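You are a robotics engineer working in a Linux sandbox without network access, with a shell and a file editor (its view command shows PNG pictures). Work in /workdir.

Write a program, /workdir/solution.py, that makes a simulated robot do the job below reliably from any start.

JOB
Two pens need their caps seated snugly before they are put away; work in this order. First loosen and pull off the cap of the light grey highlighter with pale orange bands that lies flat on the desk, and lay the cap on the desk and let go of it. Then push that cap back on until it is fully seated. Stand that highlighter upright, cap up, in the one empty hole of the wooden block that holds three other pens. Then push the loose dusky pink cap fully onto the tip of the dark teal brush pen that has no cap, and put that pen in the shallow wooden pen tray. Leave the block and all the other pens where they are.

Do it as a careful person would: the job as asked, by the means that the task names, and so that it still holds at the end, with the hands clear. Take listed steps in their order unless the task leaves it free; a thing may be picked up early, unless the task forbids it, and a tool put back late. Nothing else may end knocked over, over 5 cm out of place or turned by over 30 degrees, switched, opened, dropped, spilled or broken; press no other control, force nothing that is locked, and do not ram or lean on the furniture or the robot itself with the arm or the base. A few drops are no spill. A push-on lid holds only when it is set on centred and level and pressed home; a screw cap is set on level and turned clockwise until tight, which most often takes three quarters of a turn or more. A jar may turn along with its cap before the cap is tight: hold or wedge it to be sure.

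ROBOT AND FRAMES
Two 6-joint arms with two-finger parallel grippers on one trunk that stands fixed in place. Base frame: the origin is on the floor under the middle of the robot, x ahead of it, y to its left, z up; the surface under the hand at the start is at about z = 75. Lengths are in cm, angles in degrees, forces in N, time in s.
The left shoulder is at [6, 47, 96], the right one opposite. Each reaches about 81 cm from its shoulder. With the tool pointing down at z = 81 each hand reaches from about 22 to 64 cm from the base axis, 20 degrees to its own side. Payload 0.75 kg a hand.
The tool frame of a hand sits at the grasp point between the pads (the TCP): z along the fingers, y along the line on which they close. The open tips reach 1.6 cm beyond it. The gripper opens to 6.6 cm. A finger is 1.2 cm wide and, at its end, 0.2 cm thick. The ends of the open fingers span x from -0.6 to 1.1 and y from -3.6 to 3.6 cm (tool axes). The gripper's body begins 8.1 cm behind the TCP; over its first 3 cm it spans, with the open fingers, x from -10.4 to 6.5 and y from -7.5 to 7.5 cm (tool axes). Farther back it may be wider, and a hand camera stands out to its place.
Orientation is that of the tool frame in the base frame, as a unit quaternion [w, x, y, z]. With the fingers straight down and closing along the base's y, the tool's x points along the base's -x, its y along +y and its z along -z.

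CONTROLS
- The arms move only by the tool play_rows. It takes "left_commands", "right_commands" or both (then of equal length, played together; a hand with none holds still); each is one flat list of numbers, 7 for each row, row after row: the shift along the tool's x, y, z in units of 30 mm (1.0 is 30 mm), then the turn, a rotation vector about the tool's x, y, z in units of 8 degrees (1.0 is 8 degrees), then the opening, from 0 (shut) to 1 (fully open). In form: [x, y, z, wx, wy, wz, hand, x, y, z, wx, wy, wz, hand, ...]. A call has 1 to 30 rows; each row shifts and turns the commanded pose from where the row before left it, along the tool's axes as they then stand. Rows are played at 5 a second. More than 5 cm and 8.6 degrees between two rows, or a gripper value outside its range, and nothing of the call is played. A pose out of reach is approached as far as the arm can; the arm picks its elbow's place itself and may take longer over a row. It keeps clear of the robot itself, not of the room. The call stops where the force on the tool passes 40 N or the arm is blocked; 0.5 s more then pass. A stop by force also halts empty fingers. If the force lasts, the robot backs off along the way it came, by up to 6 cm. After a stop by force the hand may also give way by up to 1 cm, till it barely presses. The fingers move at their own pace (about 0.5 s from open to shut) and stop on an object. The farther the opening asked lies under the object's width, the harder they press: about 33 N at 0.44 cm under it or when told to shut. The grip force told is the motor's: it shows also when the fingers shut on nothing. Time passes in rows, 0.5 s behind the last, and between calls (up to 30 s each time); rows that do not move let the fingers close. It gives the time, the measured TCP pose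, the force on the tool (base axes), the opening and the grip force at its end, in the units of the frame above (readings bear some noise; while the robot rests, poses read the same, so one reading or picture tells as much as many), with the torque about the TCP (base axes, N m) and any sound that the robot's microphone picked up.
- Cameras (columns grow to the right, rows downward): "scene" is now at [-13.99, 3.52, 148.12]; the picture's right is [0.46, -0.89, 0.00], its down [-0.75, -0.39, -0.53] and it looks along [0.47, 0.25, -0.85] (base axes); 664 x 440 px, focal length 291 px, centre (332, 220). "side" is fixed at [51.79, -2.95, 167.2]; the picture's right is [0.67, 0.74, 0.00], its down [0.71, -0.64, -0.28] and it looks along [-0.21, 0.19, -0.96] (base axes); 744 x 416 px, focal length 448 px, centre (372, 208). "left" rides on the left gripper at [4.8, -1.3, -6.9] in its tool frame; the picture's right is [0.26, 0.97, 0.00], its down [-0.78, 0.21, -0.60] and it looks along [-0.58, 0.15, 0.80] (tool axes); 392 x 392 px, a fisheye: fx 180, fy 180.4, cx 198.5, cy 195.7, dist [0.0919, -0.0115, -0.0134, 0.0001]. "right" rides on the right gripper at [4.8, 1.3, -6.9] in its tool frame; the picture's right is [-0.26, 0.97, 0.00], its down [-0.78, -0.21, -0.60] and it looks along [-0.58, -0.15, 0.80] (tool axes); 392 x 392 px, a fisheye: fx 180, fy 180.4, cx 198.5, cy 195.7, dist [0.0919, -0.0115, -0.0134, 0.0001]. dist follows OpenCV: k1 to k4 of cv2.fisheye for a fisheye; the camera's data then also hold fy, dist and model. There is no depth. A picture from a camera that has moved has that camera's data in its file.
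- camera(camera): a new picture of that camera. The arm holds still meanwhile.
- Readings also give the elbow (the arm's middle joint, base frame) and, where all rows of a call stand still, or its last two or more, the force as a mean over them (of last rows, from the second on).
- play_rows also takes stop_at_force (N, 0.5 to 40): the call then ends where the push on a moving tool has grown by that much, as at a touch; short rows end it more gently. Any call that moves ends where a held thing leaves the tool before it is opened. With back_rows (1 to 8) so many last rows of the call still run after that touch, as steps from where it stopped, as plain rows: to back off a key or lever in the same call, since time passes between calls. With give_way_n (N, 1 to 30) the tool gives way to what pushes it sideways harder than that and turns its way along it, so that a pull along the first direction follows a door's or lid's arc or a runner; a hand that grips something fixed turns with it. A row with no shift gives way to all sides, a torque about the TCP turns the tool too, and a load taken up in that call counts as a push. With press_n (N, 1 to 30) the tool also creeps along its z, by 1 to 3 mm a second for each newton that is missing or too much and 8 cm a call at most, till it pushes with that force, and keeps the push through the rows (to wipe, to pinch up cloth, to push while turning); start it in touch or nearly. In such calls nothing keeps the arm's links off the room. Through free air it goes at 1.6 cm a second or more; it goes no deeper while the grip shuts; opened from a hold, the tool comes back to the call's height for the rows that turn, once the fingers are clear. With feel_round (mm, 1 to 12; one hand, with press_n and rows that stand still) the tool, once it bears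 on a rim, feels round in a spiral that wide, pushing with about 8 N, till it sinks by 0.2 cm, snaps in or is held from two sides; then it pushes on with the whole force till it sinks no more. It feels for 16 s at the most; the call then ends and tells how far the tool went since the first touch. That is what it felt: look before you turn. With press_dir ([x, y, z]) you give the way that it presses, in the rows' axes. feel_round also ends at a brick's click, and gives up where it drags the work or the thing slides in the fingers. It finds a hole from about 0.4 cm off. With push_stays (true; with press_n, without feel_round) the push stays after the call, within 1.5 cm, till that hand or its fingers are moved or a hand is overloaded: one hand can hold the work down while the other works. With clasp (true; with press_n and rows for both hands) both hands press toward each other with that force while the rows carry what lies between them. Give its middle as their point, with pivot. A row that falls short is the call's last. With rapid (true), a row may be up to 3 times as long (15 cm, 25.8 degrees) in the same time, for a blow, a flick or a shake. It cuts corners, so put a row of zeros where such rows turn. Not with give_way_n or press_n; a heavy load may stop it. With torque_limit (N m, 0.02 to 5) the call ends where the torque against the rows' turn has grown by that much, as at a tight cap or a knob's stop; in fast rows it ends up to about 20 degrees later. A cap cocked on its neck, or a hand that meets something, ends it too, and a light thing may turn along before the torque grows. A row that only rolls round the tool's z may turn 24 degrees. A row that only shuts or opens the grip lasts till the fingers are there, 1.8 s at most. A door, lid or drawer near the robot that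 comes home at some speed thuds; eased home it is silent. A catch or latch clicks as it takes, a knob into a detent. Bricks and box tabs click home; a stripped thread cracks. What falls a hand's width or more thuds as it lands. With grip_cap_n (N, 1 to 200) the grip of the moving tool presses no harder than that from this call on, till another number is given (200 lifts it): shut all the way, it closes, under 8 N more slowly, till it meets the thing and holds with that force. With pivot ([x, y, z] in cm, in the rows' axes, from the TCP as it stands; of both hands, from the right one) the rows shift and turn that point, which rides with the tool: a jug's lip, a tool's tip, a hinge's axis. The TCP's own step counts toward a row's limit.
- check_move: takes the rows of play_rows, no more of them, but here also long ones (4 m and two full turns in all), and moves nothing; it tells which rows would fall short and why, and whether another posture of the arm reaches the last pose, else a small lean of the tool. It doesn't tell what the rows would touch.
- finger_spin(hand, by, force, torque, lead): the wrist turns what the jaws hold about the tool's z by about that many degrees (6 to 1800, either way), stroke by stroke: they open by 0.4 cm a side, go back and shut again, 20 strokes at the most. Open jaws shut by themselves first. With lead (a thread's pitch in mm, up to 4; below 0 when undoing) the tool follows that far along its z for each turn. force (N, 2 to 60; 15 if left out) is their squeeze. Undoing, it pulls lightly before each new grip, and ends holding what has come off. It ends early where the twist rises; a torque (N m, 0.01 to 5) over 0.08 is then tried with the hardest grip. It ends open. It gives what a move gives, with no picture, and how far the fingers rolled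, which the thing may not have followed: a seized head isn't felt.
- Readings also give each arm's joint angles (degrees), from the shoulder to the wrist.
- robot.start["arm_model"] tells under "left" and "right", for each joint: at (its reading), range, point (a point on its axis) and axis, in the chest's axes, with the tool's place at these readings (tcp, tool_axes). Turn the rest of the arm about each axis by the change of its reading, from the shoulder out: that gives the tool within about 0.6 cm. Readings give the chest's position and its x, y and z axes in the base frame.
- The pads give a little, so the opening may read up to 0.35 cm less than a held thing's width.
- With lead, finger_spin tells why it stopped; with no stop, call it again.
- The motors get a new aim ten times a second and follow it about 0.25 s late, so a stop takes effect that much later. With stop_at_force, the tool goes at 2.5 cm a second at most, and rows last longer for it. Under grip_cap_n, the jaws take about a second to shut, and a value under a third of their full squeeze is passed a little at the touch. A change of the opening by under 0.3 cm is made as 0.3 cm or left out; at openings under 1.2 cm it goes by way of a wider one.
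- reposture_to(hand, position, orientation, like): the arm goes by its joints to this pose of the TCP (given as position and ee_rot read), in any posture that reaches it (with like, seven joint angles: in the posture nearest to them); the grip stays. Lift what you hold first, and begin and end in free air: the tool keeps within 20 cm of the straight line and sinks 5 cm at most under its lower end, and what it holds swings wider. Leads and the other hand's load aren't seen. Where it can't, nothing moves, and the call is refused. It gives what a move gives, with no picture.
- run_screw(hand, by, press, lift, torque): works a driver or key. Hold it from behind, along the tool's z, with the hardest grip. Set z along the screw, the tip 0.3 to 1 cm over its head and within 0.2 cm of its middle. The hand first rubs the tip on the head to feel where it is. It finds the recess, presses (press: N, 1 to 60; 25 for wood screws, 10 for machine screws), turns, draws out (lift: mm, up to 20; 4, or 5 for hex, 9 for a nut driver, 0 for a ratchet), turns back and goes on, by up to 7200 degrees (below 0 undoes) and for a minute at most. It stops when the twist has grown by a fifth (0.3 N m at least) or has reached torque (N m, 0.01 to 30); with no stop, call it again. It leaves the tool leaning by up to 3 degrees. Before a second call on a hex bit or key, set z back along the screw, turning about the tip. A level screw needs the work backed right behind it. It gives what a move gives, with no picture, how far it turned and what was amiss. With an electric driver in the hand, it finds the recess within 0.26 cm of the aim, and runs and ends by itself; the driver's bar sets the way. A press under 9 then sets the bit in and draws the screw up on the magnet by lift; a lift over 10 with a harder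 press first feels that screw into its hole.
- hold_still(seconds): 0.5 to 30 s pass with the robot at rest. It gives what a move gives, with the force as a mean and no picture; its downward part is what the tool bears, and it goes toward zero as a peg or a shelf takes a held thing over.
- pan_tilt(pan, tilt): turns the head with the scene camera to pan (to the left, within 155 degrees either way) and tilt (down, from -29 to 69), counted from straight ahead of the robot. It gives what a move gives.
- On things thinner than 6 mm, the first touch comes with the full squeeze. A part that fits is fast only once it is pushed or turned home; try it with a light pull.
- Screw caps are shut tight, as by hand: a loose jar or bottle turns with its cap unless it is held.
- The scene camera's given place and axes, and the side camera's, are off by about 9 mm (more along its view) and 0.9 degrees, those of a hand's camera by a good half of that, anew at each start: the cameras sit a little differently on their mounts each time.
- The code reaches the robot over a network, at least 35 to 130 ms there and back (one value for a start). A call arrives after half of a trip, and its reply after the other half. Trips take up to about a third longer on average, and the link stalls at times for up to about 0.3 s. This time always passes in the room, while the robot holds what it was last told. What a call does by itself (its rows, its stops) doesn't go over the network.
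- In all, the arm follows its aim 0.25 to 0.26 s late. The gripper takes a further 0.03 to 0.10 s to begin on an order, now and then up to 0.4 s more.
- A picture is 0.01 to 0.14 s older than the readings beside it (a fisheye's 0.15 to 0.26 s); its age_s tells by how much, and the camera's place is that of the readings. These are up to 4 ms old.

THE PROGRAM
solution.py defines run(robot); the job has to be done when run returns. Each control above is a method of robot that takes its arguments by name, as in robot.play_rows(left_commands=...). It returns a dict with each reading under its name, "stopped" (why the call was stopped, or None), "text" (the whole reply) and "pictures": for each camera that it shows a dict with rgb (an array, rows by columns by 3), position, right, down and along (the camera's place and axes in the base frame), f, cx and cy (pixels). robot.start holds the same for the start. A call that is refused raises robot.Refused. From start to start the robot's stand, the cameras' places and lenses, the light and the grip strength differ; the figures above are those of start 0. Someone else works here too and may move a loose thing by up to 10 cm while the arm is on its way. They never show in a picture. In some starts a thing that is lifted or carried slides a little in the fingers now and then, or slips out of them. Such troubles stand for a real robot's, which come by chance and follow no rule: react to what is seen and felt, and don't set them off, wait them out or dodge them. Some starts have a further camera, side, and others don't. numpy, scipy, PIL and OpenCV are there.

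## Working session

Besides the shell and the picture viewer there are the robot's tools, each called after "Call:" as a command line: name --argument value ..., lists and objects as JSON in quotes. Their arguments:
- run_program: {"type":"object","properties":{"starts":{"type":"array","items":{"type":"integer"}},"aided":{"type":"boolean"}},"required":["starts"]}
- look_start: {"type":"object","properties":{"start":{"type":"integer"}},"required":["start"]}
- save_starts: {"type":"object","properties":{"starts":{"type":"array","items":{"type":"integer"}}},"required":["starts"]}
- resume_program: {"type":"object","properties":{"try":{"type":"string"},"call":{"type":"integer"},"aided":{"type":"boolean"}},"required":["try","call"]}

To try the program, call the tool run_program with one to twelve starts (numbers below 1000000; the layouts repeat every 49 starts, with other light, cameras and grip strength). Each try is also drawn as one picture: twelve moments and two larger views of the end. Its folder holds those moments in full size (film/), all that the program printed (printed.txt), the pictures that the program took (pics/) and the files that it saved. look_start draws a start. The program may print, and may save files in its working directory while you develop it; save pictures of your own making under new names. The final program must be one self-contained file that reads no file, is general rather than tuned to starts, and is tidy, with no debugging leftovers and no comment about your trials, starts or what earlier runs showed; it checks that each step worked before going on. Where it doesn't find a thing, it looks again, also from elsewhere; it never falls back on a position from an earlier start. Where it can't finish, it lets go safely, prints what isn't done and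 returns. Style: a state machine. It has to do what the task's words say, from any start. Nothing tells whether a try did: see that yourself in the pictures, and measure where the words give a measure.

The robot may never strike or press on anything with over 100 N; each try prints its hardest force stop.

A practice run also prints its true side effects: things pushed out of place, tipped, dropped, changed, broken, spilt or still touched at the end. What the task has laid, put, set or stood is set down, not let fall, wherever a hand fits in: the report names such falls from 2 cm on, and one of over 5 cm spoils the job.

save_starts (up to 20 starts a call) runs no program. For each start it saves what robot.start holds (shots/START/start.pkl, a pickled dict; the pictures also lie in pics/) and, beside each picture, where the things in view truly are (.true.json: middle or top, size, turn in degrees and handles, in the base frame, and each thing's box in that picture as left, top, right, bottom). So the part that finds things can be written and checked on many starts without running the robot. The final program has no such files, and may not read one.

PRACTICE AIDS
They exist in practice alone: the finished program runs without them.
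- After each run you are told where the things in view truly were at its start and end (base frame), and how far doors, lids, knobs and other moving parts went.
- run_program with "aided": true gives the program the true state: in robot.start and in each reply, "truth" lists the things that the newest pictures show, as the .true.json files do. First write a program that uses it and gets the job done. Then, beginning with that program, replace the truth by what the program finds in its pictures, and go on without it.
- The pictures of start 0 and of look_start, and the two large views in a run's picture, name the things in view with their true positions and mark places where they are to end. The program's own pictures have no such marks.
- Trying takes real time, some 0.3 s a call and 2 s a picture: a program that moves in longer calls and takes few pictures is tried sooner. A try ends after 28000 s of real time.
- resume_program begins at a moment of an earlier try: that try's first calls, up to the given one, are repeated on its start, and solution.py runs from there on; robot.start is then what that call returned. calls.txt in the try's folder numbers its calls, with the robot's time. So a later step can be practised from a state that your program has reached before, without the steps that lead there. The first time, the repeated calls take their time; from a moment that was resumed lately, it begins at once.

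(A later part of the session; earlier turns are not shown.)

```bash
cd /workdir/dev; ls; wc -l p_*.py; cat build.sh; cat sm.sh
```

```text
an1.py
an10.py
an2.py
an3.py
an4.py
an5.py
an6.py
an7.py
an8.py
an9.py
bak1
base.py
build.sh
dbg.py
e1.py
e2.py
e3.py
e4.py
e5.py
e6.py
e7.py
ed.py
fing.pkl
fing.py
fing2.py
fing3.py
kin.py
lib.py
mont.py
old_see.py
old_shape.py
p_arm.py
p_cap.py
p_find.py
p_geom.py
p_job.py
p_put.py
p_see.py
p_shape.py
p_work.py
shifts.json
sm.sh
t1.py
t10.py
t11.py
t12.py
t2.out
t2.py
t3.py
t4.py
t5.py
t6.py
t7.py
t8.out
t8.py
t9.py
v1.py
v2.py
x1.py
x2.py
  281 p_arm.py
  157 p_cap.py
  221 p_find.py
  191 p_geom.py
  206 p_job.py
  172 p_put.py
  191 p_see.py
  127 p_shape.py
  274 p_work.py
 1820 total
#!/bin/bash
cd /workdir/dev
P="p_geom.py p_arm.py p_see.py p_shape.py p_find.py p_work.py p_cap.py p_put.py p_job.py"
if [ "$1" = final ]; then cat $P > ../solution.py; else (cat $P; echo "DEV_TRIES = ${1:-1}"; cat dbg.py $2) > ../solution.py; fi
python -m py_compile ../solution.py && wc -l ../solution.py
#!/bin/bash
cd /workdir/runs; for d in $(ls -d $1*); do echo "#### $d"; grep -E "^==|TROUBLE|stands|inside|!!|Trace|Error${2:+|$2}" $d/log.txt | cut -c1-170 | awk '/^==/{printf "%s@%s ", $2, $4; n=1; next} /heard: (pop|snap).\]/{printf "%s ", substr($NF,1,4); n=1; next} {if(n)print ""; n=0; print}'; echo; done
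```

```bash
cd /workdir/dev; cat p_geom.py p_arm.py
```

```text
"""Caps a highlighter and a brush pen, and puts them away.

The head camera finds the things. All fine work is done by sight of the hand cameras, which fit the outlines of the
things to their pictures. The state machine is the class Job, at the end.
"""
from collections import Counter, namedtuple
from contextlib import suppress
from itertools import product

import cv2
import numpy as np
from scipy import ndimage
from scipy.spatial.transform import Rotation

SIDES = ("left", "right")
EX, EY, UP = np.eye(3)
PINCH = np.array([0.35, 0.0, 1.15])  # where a rod's axis passes between the fingertips, in the tool's frame
rad = np.radians


def norm(v):
    return float(np.linalg.norm(v))


def unit(v):
    v = np.asarray(v, float)
    return v / (np.linalg.norm(v, axis=-1, keepdims=True) + 1e-12)


def across(v, axis):
    """The part of v that is square to the unit vector axis."""
    return v - axis * (v @ axis)


def heading(degrees):
    return np.array([np.cos(rad(degrees)), np.sin(rad(degrees)), 0.0])


def angle_between(a, b):
    return float(np.degrees(np.arccos(np.clip(unit(a) @ unit(b), -1, 1))))


def rotation(vector):
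    return cv2.Rodrigues(np.asarray(vector, float))[0]


def rotation_vector(matrix):
    return Rotation.from_matrix(matrix).as_rotvec()


def turning(a, b):
    """The smallest rotation that takes direction a to direction b."""
    return rotation(unit(np.cross(a, b)) * rad(angle_between(a, b)))


class Pose:
    """A place p and an orientation R."""

    def __init__(self, p, R):
        self.p, self.R = np.array(p, float), np.array(R, float)

    def __mul__(self, other):
        return Pose(self.point(other.p), self.R @ other.R)

    def inverse(self):
        return Pose(-self.R.T @ self.p, self.R.T)

    def point(self, local):
        return np.asarray(local, float) @ self.R.T + self.p

    def local(self, point):
        return (np.asarray(point, float) - self.p) @ self.R

    def shifted(self, by):
        return Pose(self.p + by, self.R)

    def turned(self, by, about):
        return Pose(about + by @ (self.p - about), by @ self.R)

    def towards(self, other, share):
        turn = rotation_vector(self.R.T @ other.R)
        return Pose(self.p + share * (other.p - self.p), self.R @ rotation(share * turn))

    def gap(self, other):
        """Distance in cm and in degrees."""
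        return norm(other.p - self.p), np.degrees(norm(rotation_vector(self.R.T @ other.R)))


HERE = Pose(np.zeros(3), np.eye(3))


class Chain:
    """Kinematics of one arm, in the base frame."""

    WEIGHTS = np.array([1, 1, 1, 20, 20, 20.0])

    def __init__(self, start, side):
        model = start["arm_model"][side]
        chest = Pose(start["chest position"], np.array(start["chest axes"], float).T)
        self.used = [i for i, axis in enumerate(model["axis"]) if norm(axis) > 0.5]
        self.at = rad(np.array(model["at"])[self.used])
        self.limits = rad(np.array(model["range"])[self.used])
        self.points = chest.point(np.array(model["point"])[self.used])
        self.axes = unit(np.array(model["axis"])[self.used] @ chest.R.T)
        axes = Rotation.from_matrix(np.array(model["tool_axes"]).T).as_matrix()
        self.tool = chest * Pose(model["tcp"], axes)

    def links(self, q):
        """The tool's pose, and a point on and the axis of every joint."""
        R, t, points, axes = np.eye(3), np.zeros(3), [], []
        for axis, point, turn in zip(self.axes, self.points, q - self.at):
            points.append(R @ point + t)
            axes.append(R @ axis)
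            step = rotation(axis * turn)
            t, R = t + R @ (point - step @ point), R @ step
        return Pose(t, R) * self.tool, np.array(points), np.array(axes)

    def pose(self, q):
        return self.links(q)[0]

    def jacobian(self, q):
        pose, points, axes = self.links(q)
        return pose, np.vstack([np.cross(axes, pose.p - points).T, axes.T])

    def solve(self, goal, q):
        """Joint angles for a pose, iterated from q, and what is left of the error."""
        q = np.array(q, float)
        for _ in range(40):
            pose, J = self.jacobian(q)
            error = np.r_[goal.p - pose.p, rotation_vector(goal.R @ pose.R.T)] * self.WEIGHTS
            if norm(error) < 1e-3:
                break
            J = J * self.WEIGHTS[:, None]
            step = np.linalg.solve(J.T @ J + np.eye(6) * min(4.0, error @ error + 1e-3), J.T @ error)
            q += step * min(1.0, 0.5 / np.abs(step).max())
        return q, norm(error)

    def posture(self, goal):
        """The elbow-up, wrist-down joint angles for a pose, or None where it is out of reach."""
        shoulder, wrist = self.points[1], goal.point(self.tool.local(self.points[4]))
        out, was = wrist - shoulder, self.points[4] - shoulder
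        if norm(out) > norm(self.points[2] - shoulder) + norm(self.points[4] - self.points[2]):
            return None
        swing = np.arctan2(np.cross(was, out)[2], was[:2] @ out[:2]) * self.axes[0][2]
        q = np.array([self.at[0] + swing, rad(30), rad(70), 0.0, rad(60), 0.0])
        turn = self.pose(q).R.T @ goal.R
        q[5] = np.arctan2(turn[1, 0] - turn[0, 1], turn[0, 0] + turn[1, 1]) * np.sign(self.axes[5] @ self.tool.R[:, 2])
        q, error = self.solve(goal, q)
        if q[4] < 0:
            q, error = self.solve(goal, q * [1, 1, 1, 1, -1, 1] + [0, 0, 0, np.pi, 0, np.pi])
        return (q + np.pi) % (2 * np.pi) - np.pi if error < 0.05 else None

    def margin(self, q):
        """Degrees left to the nearest joint limit, stretched elbow or straight wrist."""
        if q is None:
            return -90.0
        to_limits = min((q - self.limits[:, 0]).min(), (self.limits[:, 1] - q).min())
        return float(np.degrees(min(to_limits, q[2] - rad(22), q[4] - rad(15))))


def grasp_frame(axis, approach, lean):
    """Tool axes for holding a rod whose axis points to the camera's side, that end leading by lean degrees."""
    approach = unit(across(np.asarray(approach, float), axis))
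    z = np.cos(rad(lean)) * approach + np.sin(rad(lean)) * axis
    x = np.cos(rad(lean)) * axis - np.sin(rad(lean)) * approach
    return np.column_stack([x, np.cross(z, x), z])


def camera_pose(picture):
    axes = np.array([picture["right"], picture["down"], picture["along"]], float).T
    return Pose(picture["position"], Rotation.from_matrix(axes).as_matrix())


def level(place, degrees):
    """A pose that is only turned about the vertical."""
    return Pose(place, rotation(UP * rad(degrees)))


def upright(pose, up):
    """The same rod, with its z axis rolled towards a direction."""
    x = pose.R[:, 0]
    z = unit(across(up, x))
    return Pose(pose.p, np.column_stack([x, np.cross(z, x), z]))


def rolled(pose, degrees):
    return pose * Pose(np.zeros(3), rotation(EX * rad(degrees)))


def slid(pose, by):
    return pose.shifted(by * pose.R[:, 0])


# ---------------------------------------------------------------- moving

DESK = 75.0
STICTION = rad([0.12, 0.95, 0.35, 0.12, 0.2, 0.12])
STIFFNESS = 100 * np.array([110, 200, 200, 55, 55, 55.0])  # N cm per radian
FINGER_BALLS = np.array([(0.35, 0.2, 1.1, 0.55), (0.2, 0.7, -0.5, 1.0), (0, 1.2, -2.2, 1.4), (0, 1.8, -4.6, 2.0)])
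HAND_BALLS = np.array([(0, -5.5, -9.5, 2.3), (0, 0, -9.5, 2.3), (0, 5.5, -9.5, 2.3), (4.8, 0, -8.8, 2.8),
                       (-5.5, 0, -10, 1.6), (-9.0, 0, -9.5, 1.7), (0, 0, -14, 4.0)])
LEEWAY = np.array([4.5, 4.0, 5.0])  # to obstacles, to the other arm and to the desk
DETOURS = ((0, 0), (3, 0), (0, 5), (6, 0), (4, 8), (10, 0), (14, 0), (10, 10), (18, 0), (22, 0), (20, 16))  # up, aside
PARKING = np.array([30, 0, 100.0])


class Trouble(Exception):
    """A step did not work out."""


class Stopped(Trouble):
    """The robot has ended a move early."""


class Arm:
    """One arm: what it reads, what it was last told, and what it holds."""

    def __init__(self, start, side):
        self.side, self.chain = side, Chain(start, side)
        self.outward = EY if side == "left" else -EY
        self.read(start)
        self.aim = self.q.copy()
        self.learnt = np.zeros((2, 6))
        self.opening = 1.0
        self.bias = HERE  # where the hand truly is, seen from where it is read
        self.mount = self.pose.inverse() * camera_pose(start["pictures"][side])
        self.load = None

    @property
    def hand(self):
        return self.pose * self.bias

    def read(self, reply):
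        side = self.side
        w, x, y, z = reply[side + "_ee_rot"]
        self.pose = Pose(reply[side + "_position"], Rotation.from_quat([x, y, z, w]).as_matrix())
        self.q = self.chain.solve(self.pose, rad(np.array(reply[side + "_joint angles"])[self.chain.used]))[0]
        self.width = reply[side + "_gripper_width"]

    def balls(self, q, width=None, loaded=True):
        """Balls (x, y, z, radius) that cover the forearm, the hand and what it holds."""
        pose, points, _ = self.chain.links(q)
        fingers = FINGER_BALLS + [0, (self.width if width is None else width) / 2, 0, 0]
        own = np.vstack([fingers, fingers * [1, -1, 1, 1], HAND_BALLS])
        if self.load and loaded:
            own = np.vstack([own, self.load.balls(self.load.hold)])
        forearm = np.c_[np.linspace(points[4], points[2], 6), np.full(6, 4.0)]
        return np.vstack([np.c_[pose.point(own[:, :3]), own[:, 3]], forearm])

    def rows(self, aims):
        """Rows of play_rows that take the commanded pose through these joint angles."""
        rows, pose = [], self.chain.pose(self.aim)
        for q in aims:
            following = self.chain.pose(q)
            step = pose.inverse() * following
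            rows.append([*(step.p / 3.0), *(np.degrees(rotation_vector(step.R)) / 8.0), self.opening])
            pose = following
        return rows

    def line(self, q, goal):
        """Joint angles along the straight way from q to a pose as read."""
        start, path = self.chain.pose(q), [q]
        far, turn = start.gap(goal)
        count = int(max(far / 1.5, turn / 5.0, min(far / 0.3, 5))) + 1
        for k in range(1, count + 1):
            q, error = self.chain.solve(start.towards(goal, k / count), path[-1])
            if error > 0.1 or self.chain.margin(q) < -10:
                raise Trouble(f"the {self.side} arm cannot reach that far")
            path.append(q)
        return path

    def band(self, q):
        """How far the command must lie under and over each joint's angle before the joint gives."""
        points = self.chain.links(q)[1]
        load = norm((points[4] - points[1])[:2]) - 31.0
        band = np.array([-STICTION, STICTION]) + self.learnt
        band[:, 1] -= load * rad([0.055, 0.028])
        return band

    def rest(self, q, push=(0, 0, 0)):
        """The command under which the joints stay at q while the hand exerts a force."""
        return q + self.band(q).mean(axis=0) + np.asarray(push) @ self.chain.jacobian(q)[1][:3] / STIFFNESS

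    def aims_along(self, path):
        """Commands that first take up each joint's friction and then lead it by that, so that it follows the path."""
        aims, rates = [], self.rates(path)
        for q, rate in zip([path[0]] + path, [rates[0]] * 2 + list(rates)):
            low, high = self.band(q)
            aims.append(q + low + (high - low) * np.clip(0.5 + rate / rad(0.08), 0, 1))
        return aims

    @staticmethod
    def rates(path):
        return np.diff(path, axis=0) * min(len(path) - 1, 6)

    def learn(self, path):
        """Adjusts the friction band by how far the joints fell short of a path's end."""
        short = np.clip(path[-1] - self.q, -rad(0.8), rad(0.8))
        for joint, (last, whole) in enumerate(zip(self.rates(path)[-1], path[-1] - path[0])):
            if joint not in (1, 2):
                self.learnt[:, joint] += 0.35 * short[joint]
            elif abs(last) > rad(0.04):
                stuck = abs(whole) > rad(0.1) and abs(self.q[joint] - path[0][joint]) < 0.35 * abs(whole)
                self.learnt[int(last > 0), joint] += 0.6 * short[joint] + stuck * np.sign(last) * rad(0.12)
        middle, half = self.learnt.mean(axis=0), (self.learnt[1] - self.learnt[0]) / 2
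        self.learnt = middle + np.outer([-1, 1], np.clip(half, -0.5 * STICTION, STICTION))


def ball_gap(some, others):
    return float((np.linalg.norm(some[:, None, :3] - others[:, :3], axis=2) - some[:, 3:] - others[:, 3]).min())


def box_gap(balls, pose, half):
    out = np.abs(pose.local(balls[:, :3])) - half
    return float((np.linalg.norm(np.maximum(out, 0), axis=1) + np.minimum(out.max(1), 0) - balls[:, 3]).min())


def height(balls):
    return float((balls[:, 2] - balls[:, 3]).min()) - DESK


class Rig:
    """Moves the arms by their readings, making up for friction and give in the joints."""

    def __init__(self, robot, boxes):
        self.robot, self.boxes = robot, boxes
        self.left, self.right = self.arms = [Arm(robot.start, side) for side in SIDES]
        self.sounds = ""

    def other(self, arm):
        return self.right if arm is self.left else self.left

    def read(self, reply):
        for arm in self.arms:
            arm.read(reply)
        self.sounds += "".join(line for line in reply["text"].splitlines() if line.startswith("heard"))
        return reply

    def room(self, balls, but=None):
        return min(box_gap(balls, *box) for name, box in self.boxes.items() if name != but)

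    def play(self, aims):
        """Plays lists of commanded joint angles, {arm: aims}."""
        count = max(len(path) for path in aims.values())
        aims = {arm: [arm.aim] + list(path) + [path[-1]] * (count - len(path)) for arm, path in aims.items()}
        fine = {arm: [] for arm in aims}
        for k in range(count):
            gaps = [arm.chain.pose(path[k]).gap(arm.chain.pose(path[k + 1])) for arm, path in aims.items()]
            parts = int(max(max(far / 3.0, turn / 7.0) for far, turn in gaps)) + 1
            for arm, path in aims.items():
                fine[arm] += list(np.linspace(path[k], path[k + 1], parts + 1)[1:])
        for first in range(0, len(next(iter(fine.values()))), 30):
            commands = {arm.side + "_commands": np.ravel(arm.rows(path[first:first + 30])).tolist()
                        for arm, path in fine.items()}
            reply = self.read(self.robot.play_rows(**commands))
            self.account({arm: path[first:first + 30][-1] for arm, path in fine.items()}, reply)

    def account(self, aims, reply):
        """Notes where the commands now stand. After a stop or a row out of reach they are where the arm is."""
        short = [arm for arm in aims if f"{arm.side} hand out of reach" in reply["text"]]
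        for arm, aim in aims.items():
            arm.aim = arm.q + np.clip(0, *arm.band(arm.q)) if reply["stopped"] or arm in short else aim
        for arm in self.arms:
            if arm.load and arm.width < 0.4:
                raise Trouble(f"the {arm.load.name} slipped out of the fingers")
        if reply["stopped"]:
            raise Stopped(f"a move was stopped: {reply['stopped']}")
        for arm in short:
            far, turn = arm.pose.gap(arm.chain.pose(aims[arm]))
            if far > 2 or turn > 5:
                raise Trouble(f"the {arm.side} arm fell short")

    def follow(self, paths, free=True):
        """Follows paths of joint angles, {arm: path}, and ends with the joints unloaded."""
        aims = {}
        for arm, path in paths.items():
            lead = arm.aims_along(path)
            aims[arm] = lead + [lead[-1], lead[-1], arm.rest(path[-1])]
        self.play(aims)
        if free:
            for arm, path in paths.items():
                arm.learn(path)

    def move(self, goals, within=0.3, tries=1, free=True):
        """Moves hands straight to poses, {arm: pose}, and corrects until they are read within so many cm."""
        for _ in range(tries):
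            self.follow({arm: arm.line(arm.q, goal * arm.bias.inverse()) for arm, goal in goals.items()}, free)
            goals = {arm: goal for arm, goal in goals.items()
                     if norm(arm.hand.point(PINCH) - goal.point(PINCH)) > within}
            if not goals:
                break

    def travel(self, arm, goal):
        """Takes a hand to a distant pose, on the lowest way that stays clear of everything."""
        end, other = arm.chain.posture(goal), self.other(arm)
        if end is None:
            raise Trouble(f"the {arm.side} arm cannot reach that far")
        if ball_gap(arm.balls(end), other.balls(other.q)) < 1.5:
            self.step_aside(other, arm.balls(end))
        others = other.balls(other.q)

        def shortfall(path):
            """By how much a path comes too near anything. Close to its ends it may be as near as they are."""
            balls = [arm.balls(q) for q in path]
            leeway = np.array([(self.room(now), ball_gap(now, others), height(now)) for now in balls])
            gone = np.array([[norm(now[0] - end[0]) for end in (balls[0], balls[-1])] for now in balls])
            needed = np.minimum(leeway[0] + 0.2 * gone[:, :1], leeway[-1] + 0.2 * gone[:, 1:])
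            return float((np.minimum(needed, LEEWAY) - leeway).max())

        least, best = np.inf, None
        for lift, aside in DETOURS:
            by = lift * UP + aside * arm.outward
            try:
                out, back = arm.line(arm.q, arm.pose.shifted(by)), arm.line(end, goal.shifted(by))
            except Trouble:
                continue
            count = int(np.abs(back[-1] - out[-1]).max() / rad(6)) + 2
            path = out[:-1] + list(np.linspace(out[-1], back[-1], count)) + back[-2::-1]
            least, best = min((least, best), (shortfall(path), path), key=lambda way: way[0])
            if least < 0.4:
                break
        if least > 2.5:
            raise Trouble(f"the {arm.side} arm has no clear way")
        arm.bias = HERE
        self.follow({arm: best})

    def step_aside(self, arm, balls):
        """Takes a hand out of the space that some balls fill."""
        for aside, back, lift in sorted(product((4, 8, 14, 22), (0, 8), (0, 5, 14)), key=norm):
            goal = arm.pose.shifted(aside * arm.outward - back * EX + lift * UP)
            q = arm.chain.posture(goal)
            if arm.chain.margin(q) > 0 and min(ball_gap(arm.balls(q), balls), self.room(arm.balls(q))) > 3:
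                return self.travel(arm, goal)
        raise Trouble(f"the {arm.side} arm cannot make room")

    def withdraw(self, arm):
        """Draws an empty hand back from whatever may be between its fingers."""
        if height(arm.balls(arm.q)) < 12:
            self.grip(arm, max(6.6 * arm.opening, 2.8))
            self.move({arm: arm.hand.shifted(-5 * arm.hand.R[:, 2])}, free=False)

    def park(self, arm):
        goal = Pose(PARKING + 42 * arm.outward, grasp_frame(-EX, -UP, 0))
        if norm(arm.pose.p - goal.p) > 3:
            self.travel(arm, goal)

    def grip(self, arm, width):
        opening = float(np.clip(width / 6.6, 0, 1))
        if opening != arm.opening:
            arm.opening = opening
            self.play({arm: [arm.aim] * 4})

    def touch_down(self, arm, goal, deepest):
        """Lowers a hand through a pose till it rests on something. Tells whether it met anything."""
        for below in np.arange(goal.p[2] - arm.hand.p[2] + 0.8, deepest, 0.45):
            aim, before = goal.shifted(-below * UP), arm.hand.p[2]
            self.move({arm: aim}, free=False)
            if arm.hand.p[2] - aim.p[2] > 0.35 and before - arm.hand.p[2] < 0.18 and below > -1.8:
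                self.play({arm: [arm.rest(arm.q)]})
                return True
        return False

    def squeeze(self, pushes, forces, enough):
        """Both hands stay in place and exert a growing force, {arm: direction}, one step more than is enough."""
        stay, self.sounds = {arm: arm.q.copy() for arm in pushes}, ""
        with suppress(Stopped):
            for force in forces:
                reached = enough()
                self.play({arm: [arm.rest(stay[arm], force * way)] * 2 for arm, way in pushes.items()})
                if reached:
                    break
        return enough()
```

```bash
cd /workdir/dev; cat p_see.py p_shape.py
```

```text
# ---------------------------------------------------------------- seeing

def colour_features(rgb):
    """Logarithmic redness, blueness and brightness: their differences do not depend on the light."""
    r, g, b = np.moveaxis(np.log(np.asarray(rgb, np.float32) + 14), -1, 0)
    return np.stack([1.3 * (r - g), b - g, 0.13 * (r + g + b)], axis=-1)


def likeness(seen, expected):
    """From 0 to 1: whether a step in colour is of the expected kind and about as strong, or stronger."""
    size = (expected ** 2).sum(-1)
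    along = (seen * expected).sum(-1) / size
    aside = (seen ** 2).sum(-1) - along ** 2 * size
    strength = np.clip(along, 0, 1)
    return np.maximum(1.15 * strength * (2 - strength) - 0.15, 0) * np.exp(-aside / (0.02 + 0.3 * size * strength))


class Body:
    """A pose that is to be estimated, in its parent's frame, and how far it may be off (cm and degrees)."""

    def __init__(self, pose, slack=(0,) * 6, parent=None):
        self.prior, self.pose, self.parent = pose, pose, parent
        self.slack = np.maximum(np.r_[slack[:3], rad(slack[3:])], 1e-4)

    def place(self):
        return self.parent.place() * self.pose if self.parent else self.pose

    def line(self):
        return [self] + (self.parent.line() if self.parent else [])

    def offset(self):
        change = self.prior.inverse() * self.pose
        return np.r_[change.p, rotation_vector(change.R)]


class View:
    """One picture, with its lens and the body of its camera."""

    def __init__(self, picture, camera):
        self.camera, self.rgb = camera, picture["rgb"].astype(np.float32)
        self.focal = np.array([picture["f"], picture.get("fy", picture["f"])], np.float32)
        self.centre = np.array([picture["cx"], picture["cy"]], np.float32) - 0.5
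        self.fisheye = picture.get("dist") if picture.get("model") == "fisheye" else None
        self.features = colour_features(cv2.GaussianBlur(self.rgb, (0, 0), 0.6))
        rows, columns = self.rgb.shape[:2]
        self.clear = np.zeros((rows, columns), np.float32)
        self.clear[2:-2, 2:-2] = 1
        if self.fisheye is not None:
            self.clear *= np.hypot(*(np.mgrid[:rows, :columns] - self.centre[::-1, None, None])) < 0.53 * rows

    def project(self, points):
        """Pixels of points in the camera's frame."""
        flat, ahead = points[..., :2], points[..., 2:]
        if self.fisheye is None:
            return flat / np.maximum(ahead, 1e-3) * self.focal + self.centre
        off = np.sqrt((flat ** 2).sum(-1, keepdims=True)) + 1e-6
        angle = np.arctan2(off, ahead)
        square = np.minimum(angle * angle, 1.7)
        k1, k2, k3, k4 = self.fisheye
        bent = angle * (1 + square * (k1 + square * (k2 + square * (k3 + square * k4))))
        return flat * (bent / off) * self.focal + self.centre

    def pixels(self, points):
        return self.project(self.camera.place().local(points))

    @staticmethod
    def sample(image, pixels):
        """Values of an image at pixels that come as an array of three axes."""
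        return cv2.remap(image, pixels.astype(np.float32), None, cv2.INTER_LINEAR)

    def hide(self, points):
        """Leaves out what lies behind the hull of some points."""
        hull = cv2.convexHull(np.round(np.clip(self.pixels(points), -2000, 2000)).astype(np.int32))
        cv2.fillConvexPoly(self.clear, hull, 0)

    def trace(self, shape, places, turns):
        """A shape's edge points at many poses: in its own frame, as pixels, their outward normals, probe depths."""
        camera = self.camera.place()
        places, turns = camera.local(places).astype(np.float32), (camera.R.T @ turns).astype(np.float32)
        own, tangents = shape.edges(-np.einsum("ki,kij->kj", places, turns))
        points = own @ turns.transpose(0, 2, 1) + places[:, None]
        pixels = self.project(points)
        along = self.project(points + 0.05 * tangents @ turns.transpose(0, 2, 1)) - pixels
        along /= np.hypot(along[..., :1], along[..., 1:]) + 1e-6
        depths = shape.depth * self.focal[0] / np.linalg.norm(points, axis=-1)
        return own, pixels, along[..., ::-1] * np.float32([1, -1]), np.maximum(depths, 1.2 * shape.depth / 0.25)

    def agreement(self, shape, places, turns):
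        """For many poses, how well each edge point shows, and whether it is in sight."""
        _, pixels, normals, depths = self.trace(shape, places, turns)
        inner, outer = pixels - normals * depths[..., None], pixels + normals * np.maximum(depths, 1.8)[..., None]
        clear = self.sample(self.clear, inner) * self.sample(self.clear, outer)
        step = self.sample(self.features, inner) - self.sample(self.features, outer)
        return likeness(step, shape.contrast) * clear, clear

    def score(self, shape, places, turns):
        """For many poses, the share of a shape's outline that shows."""
        scores = []
        for k in range(0, len(places), 1000):
            good, clear = self.agreement(shape, places[k:k + 1000], turns[k:k + 1000])
            scores.append(good @ shape.weight / (0.75 * clear @ shape.weight + 0.25 * shape.weight.sum()))
        return np.concatenate(scores)

    def rate(self, shape, pose):
        return float(self.score(shape, pose.p[None], pose.R[None])[0])

    def climb(self, shape, pose, slack, pull=0.012, seeds=2000):
        """The best match of a shape about a pose that may be off by some slack (cm and degrees): score, pose."""
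        chance, slack = np.random.default_rng(0), Body(pose, slack).slack
        pivot = pose.point(shape.centre)

        def placed(offsets):
            turns = pose.R @ Rotation.from_rotvec(offsets[:, 3:]).as_matrix()
            return pivot + offsets[:, :3] @ pose.R.T - turns @ shape.centre, turns

        def rated(offsets):
            return self.score(shape, *placed(offsets)) - pull * ((offsets / slack) ** 2).sum(1)

        best = np.vstack([np.zeros(6), chance.normal(size=(seeds, 6)) * slack])
        best = best[np.argsort(-rated(best))[:seeds // 80 + 4]]
        stride = np.minimum(slack, [1.5, 0.4, 0.6, 0.05, 0.08, 0.08])
        for size in np.geomspace(1.0, 0.08, 12):
            shape_of = (len(best), 14, 6)
            tried = best[:, None] + chance.normal(size=shape_of) * chance.uniform(size=shape_of) * stride * size
            tried[:, 0] = best
            scores = rated(tried.reshape(-1, 6)).reshape(len(best), -1)
            best, scores = tried[np.arange(len(best)), scores.argmax(1)], scores.max(1)
        places, turns = placed(best[[scores.argmax()]])
        return self.rate(shape, Pose(places[0], turns[0])), Pose(places[0], turns[0])


class Sight:
    """A shape, as it shows in a view."""

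    def __init__(self, view, shape, body):
        self.view, self.shape, self.body = view, shape, body
        self.targets = self.normals = self.weights = None

    def outline(self, pose):
        own, *rest = (part[0] for part in self.view.trace(self.shape, pose.p[None], pose.R[None]))
        return pose.point(own), *rest

    def measure(self, pose, reach):
        """Finds the shape's edges within so many pixels of where they would be at a pose."""
        view, (_, pixels, normals, depths) = self.view, self.outline(pose)
        offsets = np.arange(-reach, reach + 0.1, 0.5)
        line = pixels + normals * offsets[:, None, None]
        span = normals * np.clip(depths, 1.2, 2.5)[:, None]
        step = view.sample(view.features, line - span) - view.sample(view.features, line + span)
        clear = view.sample(view.clear, line - span) * view.sample(view.clear, line + span)
        good = likeness(step, self.shape.contrast) * clear
        best = np.argmax(good * np.exp(-0.5 * (offsets[:, None] / reach) ** 2), axis=0)
        fine = offsets[best, None] + np.arange(-2.0, 2.1, 0.5)
        profile = view.sample(view.rgb, pixels[:, None] + normals[:, None] * fine[..., None])
        fall = (np.diff(profile, axis=1) * (profile[:, -1:] - profile[:, :1])).sum(-1)
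        fall = np.maximum(fall - 0.3 * fall.max(axis=1, keepdims=True), 0) + 1e-6
        found = (fall * (fine[:, 1:] - 0.25)).sum(1) / fall.sum(1)
        self.targets, self.normals = pixels + normals * found[:, None], normals
        self.weights = good[best, np.arange(len(best))] ** 2 * self.shape.weight

    def linearised(self, bodies):
        """How far the outline misses its edges, and how that changes as the bodies move."""
        points, pixels = self.outline(self.body.place())[:2]
        nudged = self.view.pixels(points + 0.01 * np.eye(3)[:, None]) - self.view.pixels(points)
        slope = (nudged * self.normals).sum(-1).T / 0.01
        rows = np.zeros((len(points), len(bodies), 6))
        for sign, line in ((1, self.body.line()), (-1, self.view.camera.line())):
            for link in line:
                place = link.place()
                rows[:, bodies.index(link)] += sign * np.hstack(
                    [slope @ place.R, np.cross(points - place.p, slope) @ place.R])
        return rows.reshape(len(points), -1), ((self.targets - pixels) * self.normals).sum(1), self.weights


def fit(sights):
    """Moves the bodies until the outlines lie on the edges that were found for them."""
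    bodies = list(dict.fromkeys(body for sight in sights for body in sight.body.line() + sight.view.camera.line()))
    stiffness = np.concatenate([body.slack for body in bodies]) ** -2.0
    for scales in ((50, 20, 6, 3, 2, 1.5), (2, 1), (1.5, 0.8), (1, 0.7)):
        for scale in scales:
            J, errors, weights = (np.concatenate(part) for part in zip(*(sight.linearised(bodies) for sight in sights)))
            weights = weights / (1 + (errors / scale) ** 2) ** 2
            offsets = np.concatenate([body.offset() for body in bodies])
            step = np.linalg.solve(J.T @ (J * weights[:, None]) + np.diag(stiffness),
                                   J.T @ (weights * errors) - stiffness * offsets)
            for body, change in zip(bodies, step.reshape(-1, 6)):
                body.pose = body.pose * Pose(change[:3], rotation(change[3:]))
        for sight in sights:
            sight.measure(sight.body.place(), 2.0)


# ---------------------------------------------------------------- what the things look like

# Colours, as steps in colour_features from that of the desk.
WOOD, PALE, SHADE = (0, 0, 0), (-0.06, 0.1, 0.04), (0, -0.01, -0.12)
HOLLOW, BLACK = (0.06, -0.1, -0.22), (-0.25, 0.3, -0.4)
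GREY, ORANGE, SLATE, STEEL = (-0.3, 0.4, 0.1), (0.03, 0.13, 0.08), (-0.32, 0.36, -0.11), (-0.3, 0.32, 0.1)
TEAL, PINK, NIB, DARK = (-0.58, 0.43, -0.17), (0.14, 0.25, -0.1), (0.02, 0.07, -0.2), (0, 0.08, -0.24)


class Outline:
    """Straight edges (start, end, step in colour, probe depth); seen from outside, they run clockwise."""

    def __init__(self, edges, spacing):
        rows = []
        for start, end, contrast, depth in edges:
            start, end = np.array(start, float), np.array(end, float)
            count = max(round(norm(end - start) / (spacing * depth)), 2)
            rows += [(start + (end - start) * (k + 0.5) / count, unit(end - start), contrast, depth)
                     for k in range(count)]
        self.points, self.tangents, self.contrast, self.depth = (np.array(part, np.float32) for part in zip(*rows))
        self.weight, self.centre = np.ones(len(rows), np.float32), self.points.mean(axis=0)

    def edges(self, eyes):
        size = (len(eyes), *self.points.shape)
        return np.broadcast_to(self.points, size), np.broadcast_to(self.tangents, size)


def rectangle(middle, half, contrast, depth):
    corners = np.array([(1, 1, 0), (1, -1, 0), (-1, -1, 0), (-1, 1, 0)]) * [*half, 0] + middle
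    return [(corners[k - 1], corners[k], contrast, depth) for k in range(4)]


class Group:
    """Several shapes as one: (shape, pose, weight)."""

    def __init__(self, parts):
        self.parts, self.centre = parts, parts[0][0].centre
        self.contrast = np.concatenate([shape.contrast for shape, _, _ in parts])
        self.depth = np.concatenate([shape.depth for shape, _, _ in parts])
        self.weight = np.concatenate([shape.weight * weight for shape, _, weight in parts])

    def edges(self, eyes):
        found = [(pose, *shape.edges(pose.local(eyes))) for shape, pose, _ in self.parts]
        return (np.hstack([pose.point(points) for pose, points, _ in found]).astype(np.float32),
                np.hstack([tangents @ pose.R.T for pose, _, tangents in found]).astype(np.float32))


class Rod:
    """A round thing along x, made of pieces (from x, to x, radius there, radius here, colour).

    A pen has its origin at its shoulder and a cap at its mouth, so that both have one pose when the cap is seated.
    behind and before are the colours beyond its two ends, None for an end that does not show.
    """

    def __init__(self, pieces, behind=WOOD, before=WOOD):
        self.pieces, self.back, self.front = pieces, pieces[0][0], pieces[-1][1]
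        self.centre, self.radius = EX * (self.back + self.front) / 2, max(piece[2] for piece in pieces)
        rows = []  # x, radius, angle from the eye, slope, facing (0 side, 1 ring, 2 end), contrast, depth, weight
        for k, (start, end, first, last, colour) in enumerate(pieces):
            count = max(round((end - start) / (0.35 if end > -4 else 0.6)), 1)
            for share in (np.arange(count) + 0.5) / count:
                radius = first + share * (last - first)
                rows += [(start + share * (end - start), radius, side * 90, (last - first) / (end - start), 0,
                          colour, min(0.6 * radius, 0.25), 1.0) for side in (1, -1)]
            beyond = pieces[k + 1][4] if k + 1 < len(pieces) else before or colour
            depth = min(0.25, 0.45 * min(piece[1] - piece[0] for piece in pieces[k:k + 2]))
            rows += [(end, last, turn, 0, 2 if beyond is WOOD else 1, np.subtract(colour, beyond), depth, 2.0)
                     for turn in (-25, 25)]
        rows += [(self.back, pieces[0][2], turn, 0, -2 if behind is WOOD else -1,
                  np.subtract(pieces[0][4], behind or pieces[0][4]), 0.25, 2.0) for turn in (-25, 25)]
        self.x, self.r, turn, self.slope, self.facing, self.contrast, self.depth, self.weight = (
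            np.array(part, np.float32) for part in zip(*(row for row in rows if norm(row[5]) > 0.2)))
        self.turn = rad(turn)

    def edges(self, eyes):
        ring = self.facing != 0
        far = np.hypot(eyes[:, 1], eyes[:, 2])[:, None]
        end_on = (np.abs(self.facing) == 2) & ((eyes[:, :1] - self.x) * self.facing > 0)
        turn = np.where(ring, self.turn + np.pi * end_on, self.turn * (1 - np.minimum(self.r / far, 0.5) / 1.57))
        turn = (turn + np.arctan2(eyes[:, 2], eyes[:, 1])[:, None]).astype(np.float32)
        cos, sin, zero = np.cos(turn), np.sin(turn), np.zeros_like(turn)
        around = np.stack([zero, -sin, cos], -1) * (np.sign(self.facing) * (1 - 2 * end_on))[..., None]
        lengthwise = np.stack([zero + 1, self.slope * cos, self.slope * sin], -1) * -np.sign(self.turn)[:, None]
        return (np.stack([self.x + zero, self.r * cos, self.r * sin], -1),
                np.where(ring[:, None], around, lengthwise).astype(np.float32))


FINGER_EDGE = np.array([(1.46, 1.56, -1.5), (0.83, 0.26, 1.6), (0.83, 0, 1.6), (-0.13, 0, 1.6), (-1.98, 0.51, -3.5)])
FINGER_HULL = np.vstack([FINGER_EDGE, [(1.46, 0.31, -1.5), (1.9, 0.7, -4.5), (2.0, 3.6, -3.2), (-3.5, 1.0, -8),
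                                       (-3.5, 4.0, -8)]])


def fingertips(width):
    """The silhouette of both fingertips in the tool's frame."""
    edges = []
    for sign in (1, -1):
        corners = (FINGER_EDGE + [0, width / 2, 0]) * [1, sign, 1]
        edges += [(*corners[first:first + 2][::-sign], BLACK, 0.12) for first in (0, 2, 3)]
    return Outline(edges, 2.5)


MARKER_BARREL = [(-10.0, -9.4, 0.48, 0.54, GREY), (-9.4, -2.75, 0.54, 0.55, GREY), (-2.75, -2.13, 0.55, 0.55, ORANGE),
                 (-2.13, -1.81, 0.55, 0.55, GREY), (-1.81, -1.19, 0.55, 0.55, ORANGE), (-1.19, -0.87, 0.55, 0.55, GREY),
                 (-0.87, -0.25, 0.55, 0.55, ORANGE), (-0.25, 0.0, 0.55, 0.55, GREY)]
MARKER_TIP = [(0.0, 0.9, 0.44, 0.42, GREY), (0.9, 1.75, 0.42, 0.27, GREY), (1.75, 2.35, 0.18, 0.18, ORANGE)]
MARKER_CAP = [(0.0, 2.75, 0.55, 0.55, SLATE), (2.75, 3.13, 0.55, 0.55, STEEL), (3.13, 3.6, 0.55, 0.53, SLATE)]
BRUSH_BARREL = [(-14.05, -8.0, 0.38, 0.5, TEAL), (-8.0, 0.0, 0.5, 0.5, TEAL)]
BRUSH_TIP = [(0.0, 1.3, 0.42, 0.42, TEAL), (1.3, 2.7, 0.42, 0.22, TEAL), (2.7, 3.85, 0.2, 0.05, NIB)]
BRUSH_CAP = [(0.0, 1.6, 0.64, 0.64, TEAL), (1.6, 4.8, 0.64, 0.64, PINK)]

BLOCK_HALF, HOLE_DEPTH, PENS_ABOVE = np.array([5.6, 2.3, 2.9]), 5.4, 8.2
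HOLES = np.array([-3.9, -1.3, 1.3, 3.9])
TRAY_HALF, TRAY_FLOOR, TRAY_RIM = np.array([9.9, 12.0]), 0.5, 1.6


def block_shape(empty):
    """The block's top with one hole empty, and pens in the others. Its origin is the middle of the top."""
    pen = Rod([(0.4, PENS_ABOVE, 0.52, 0.55, DARK)])
    hole = Outline(rectangle(EX * empty, (0.7, 0.7), HOLLOW, 0.15), 1.5)
    return Group([(Outline(rectangle(np.zeros(3), BLOCK_HALF[:2], PALE, 0.25), 2.5), HERE, 1.0), (hole, HERE, 1.5)]
                 + [(pen, Pose(EX * x, turning(EX, UP)), 0.4) for x in HOLES if x != empty])


TRAY_SHAPE = Outline(rectangle(np.zeros(3), TRAY_HALF + 0.5, PALE, 0.15)
                     + rectangle(np.zeros(3), TRAY_HALF, SHADE, 0.15), 8.0)
```

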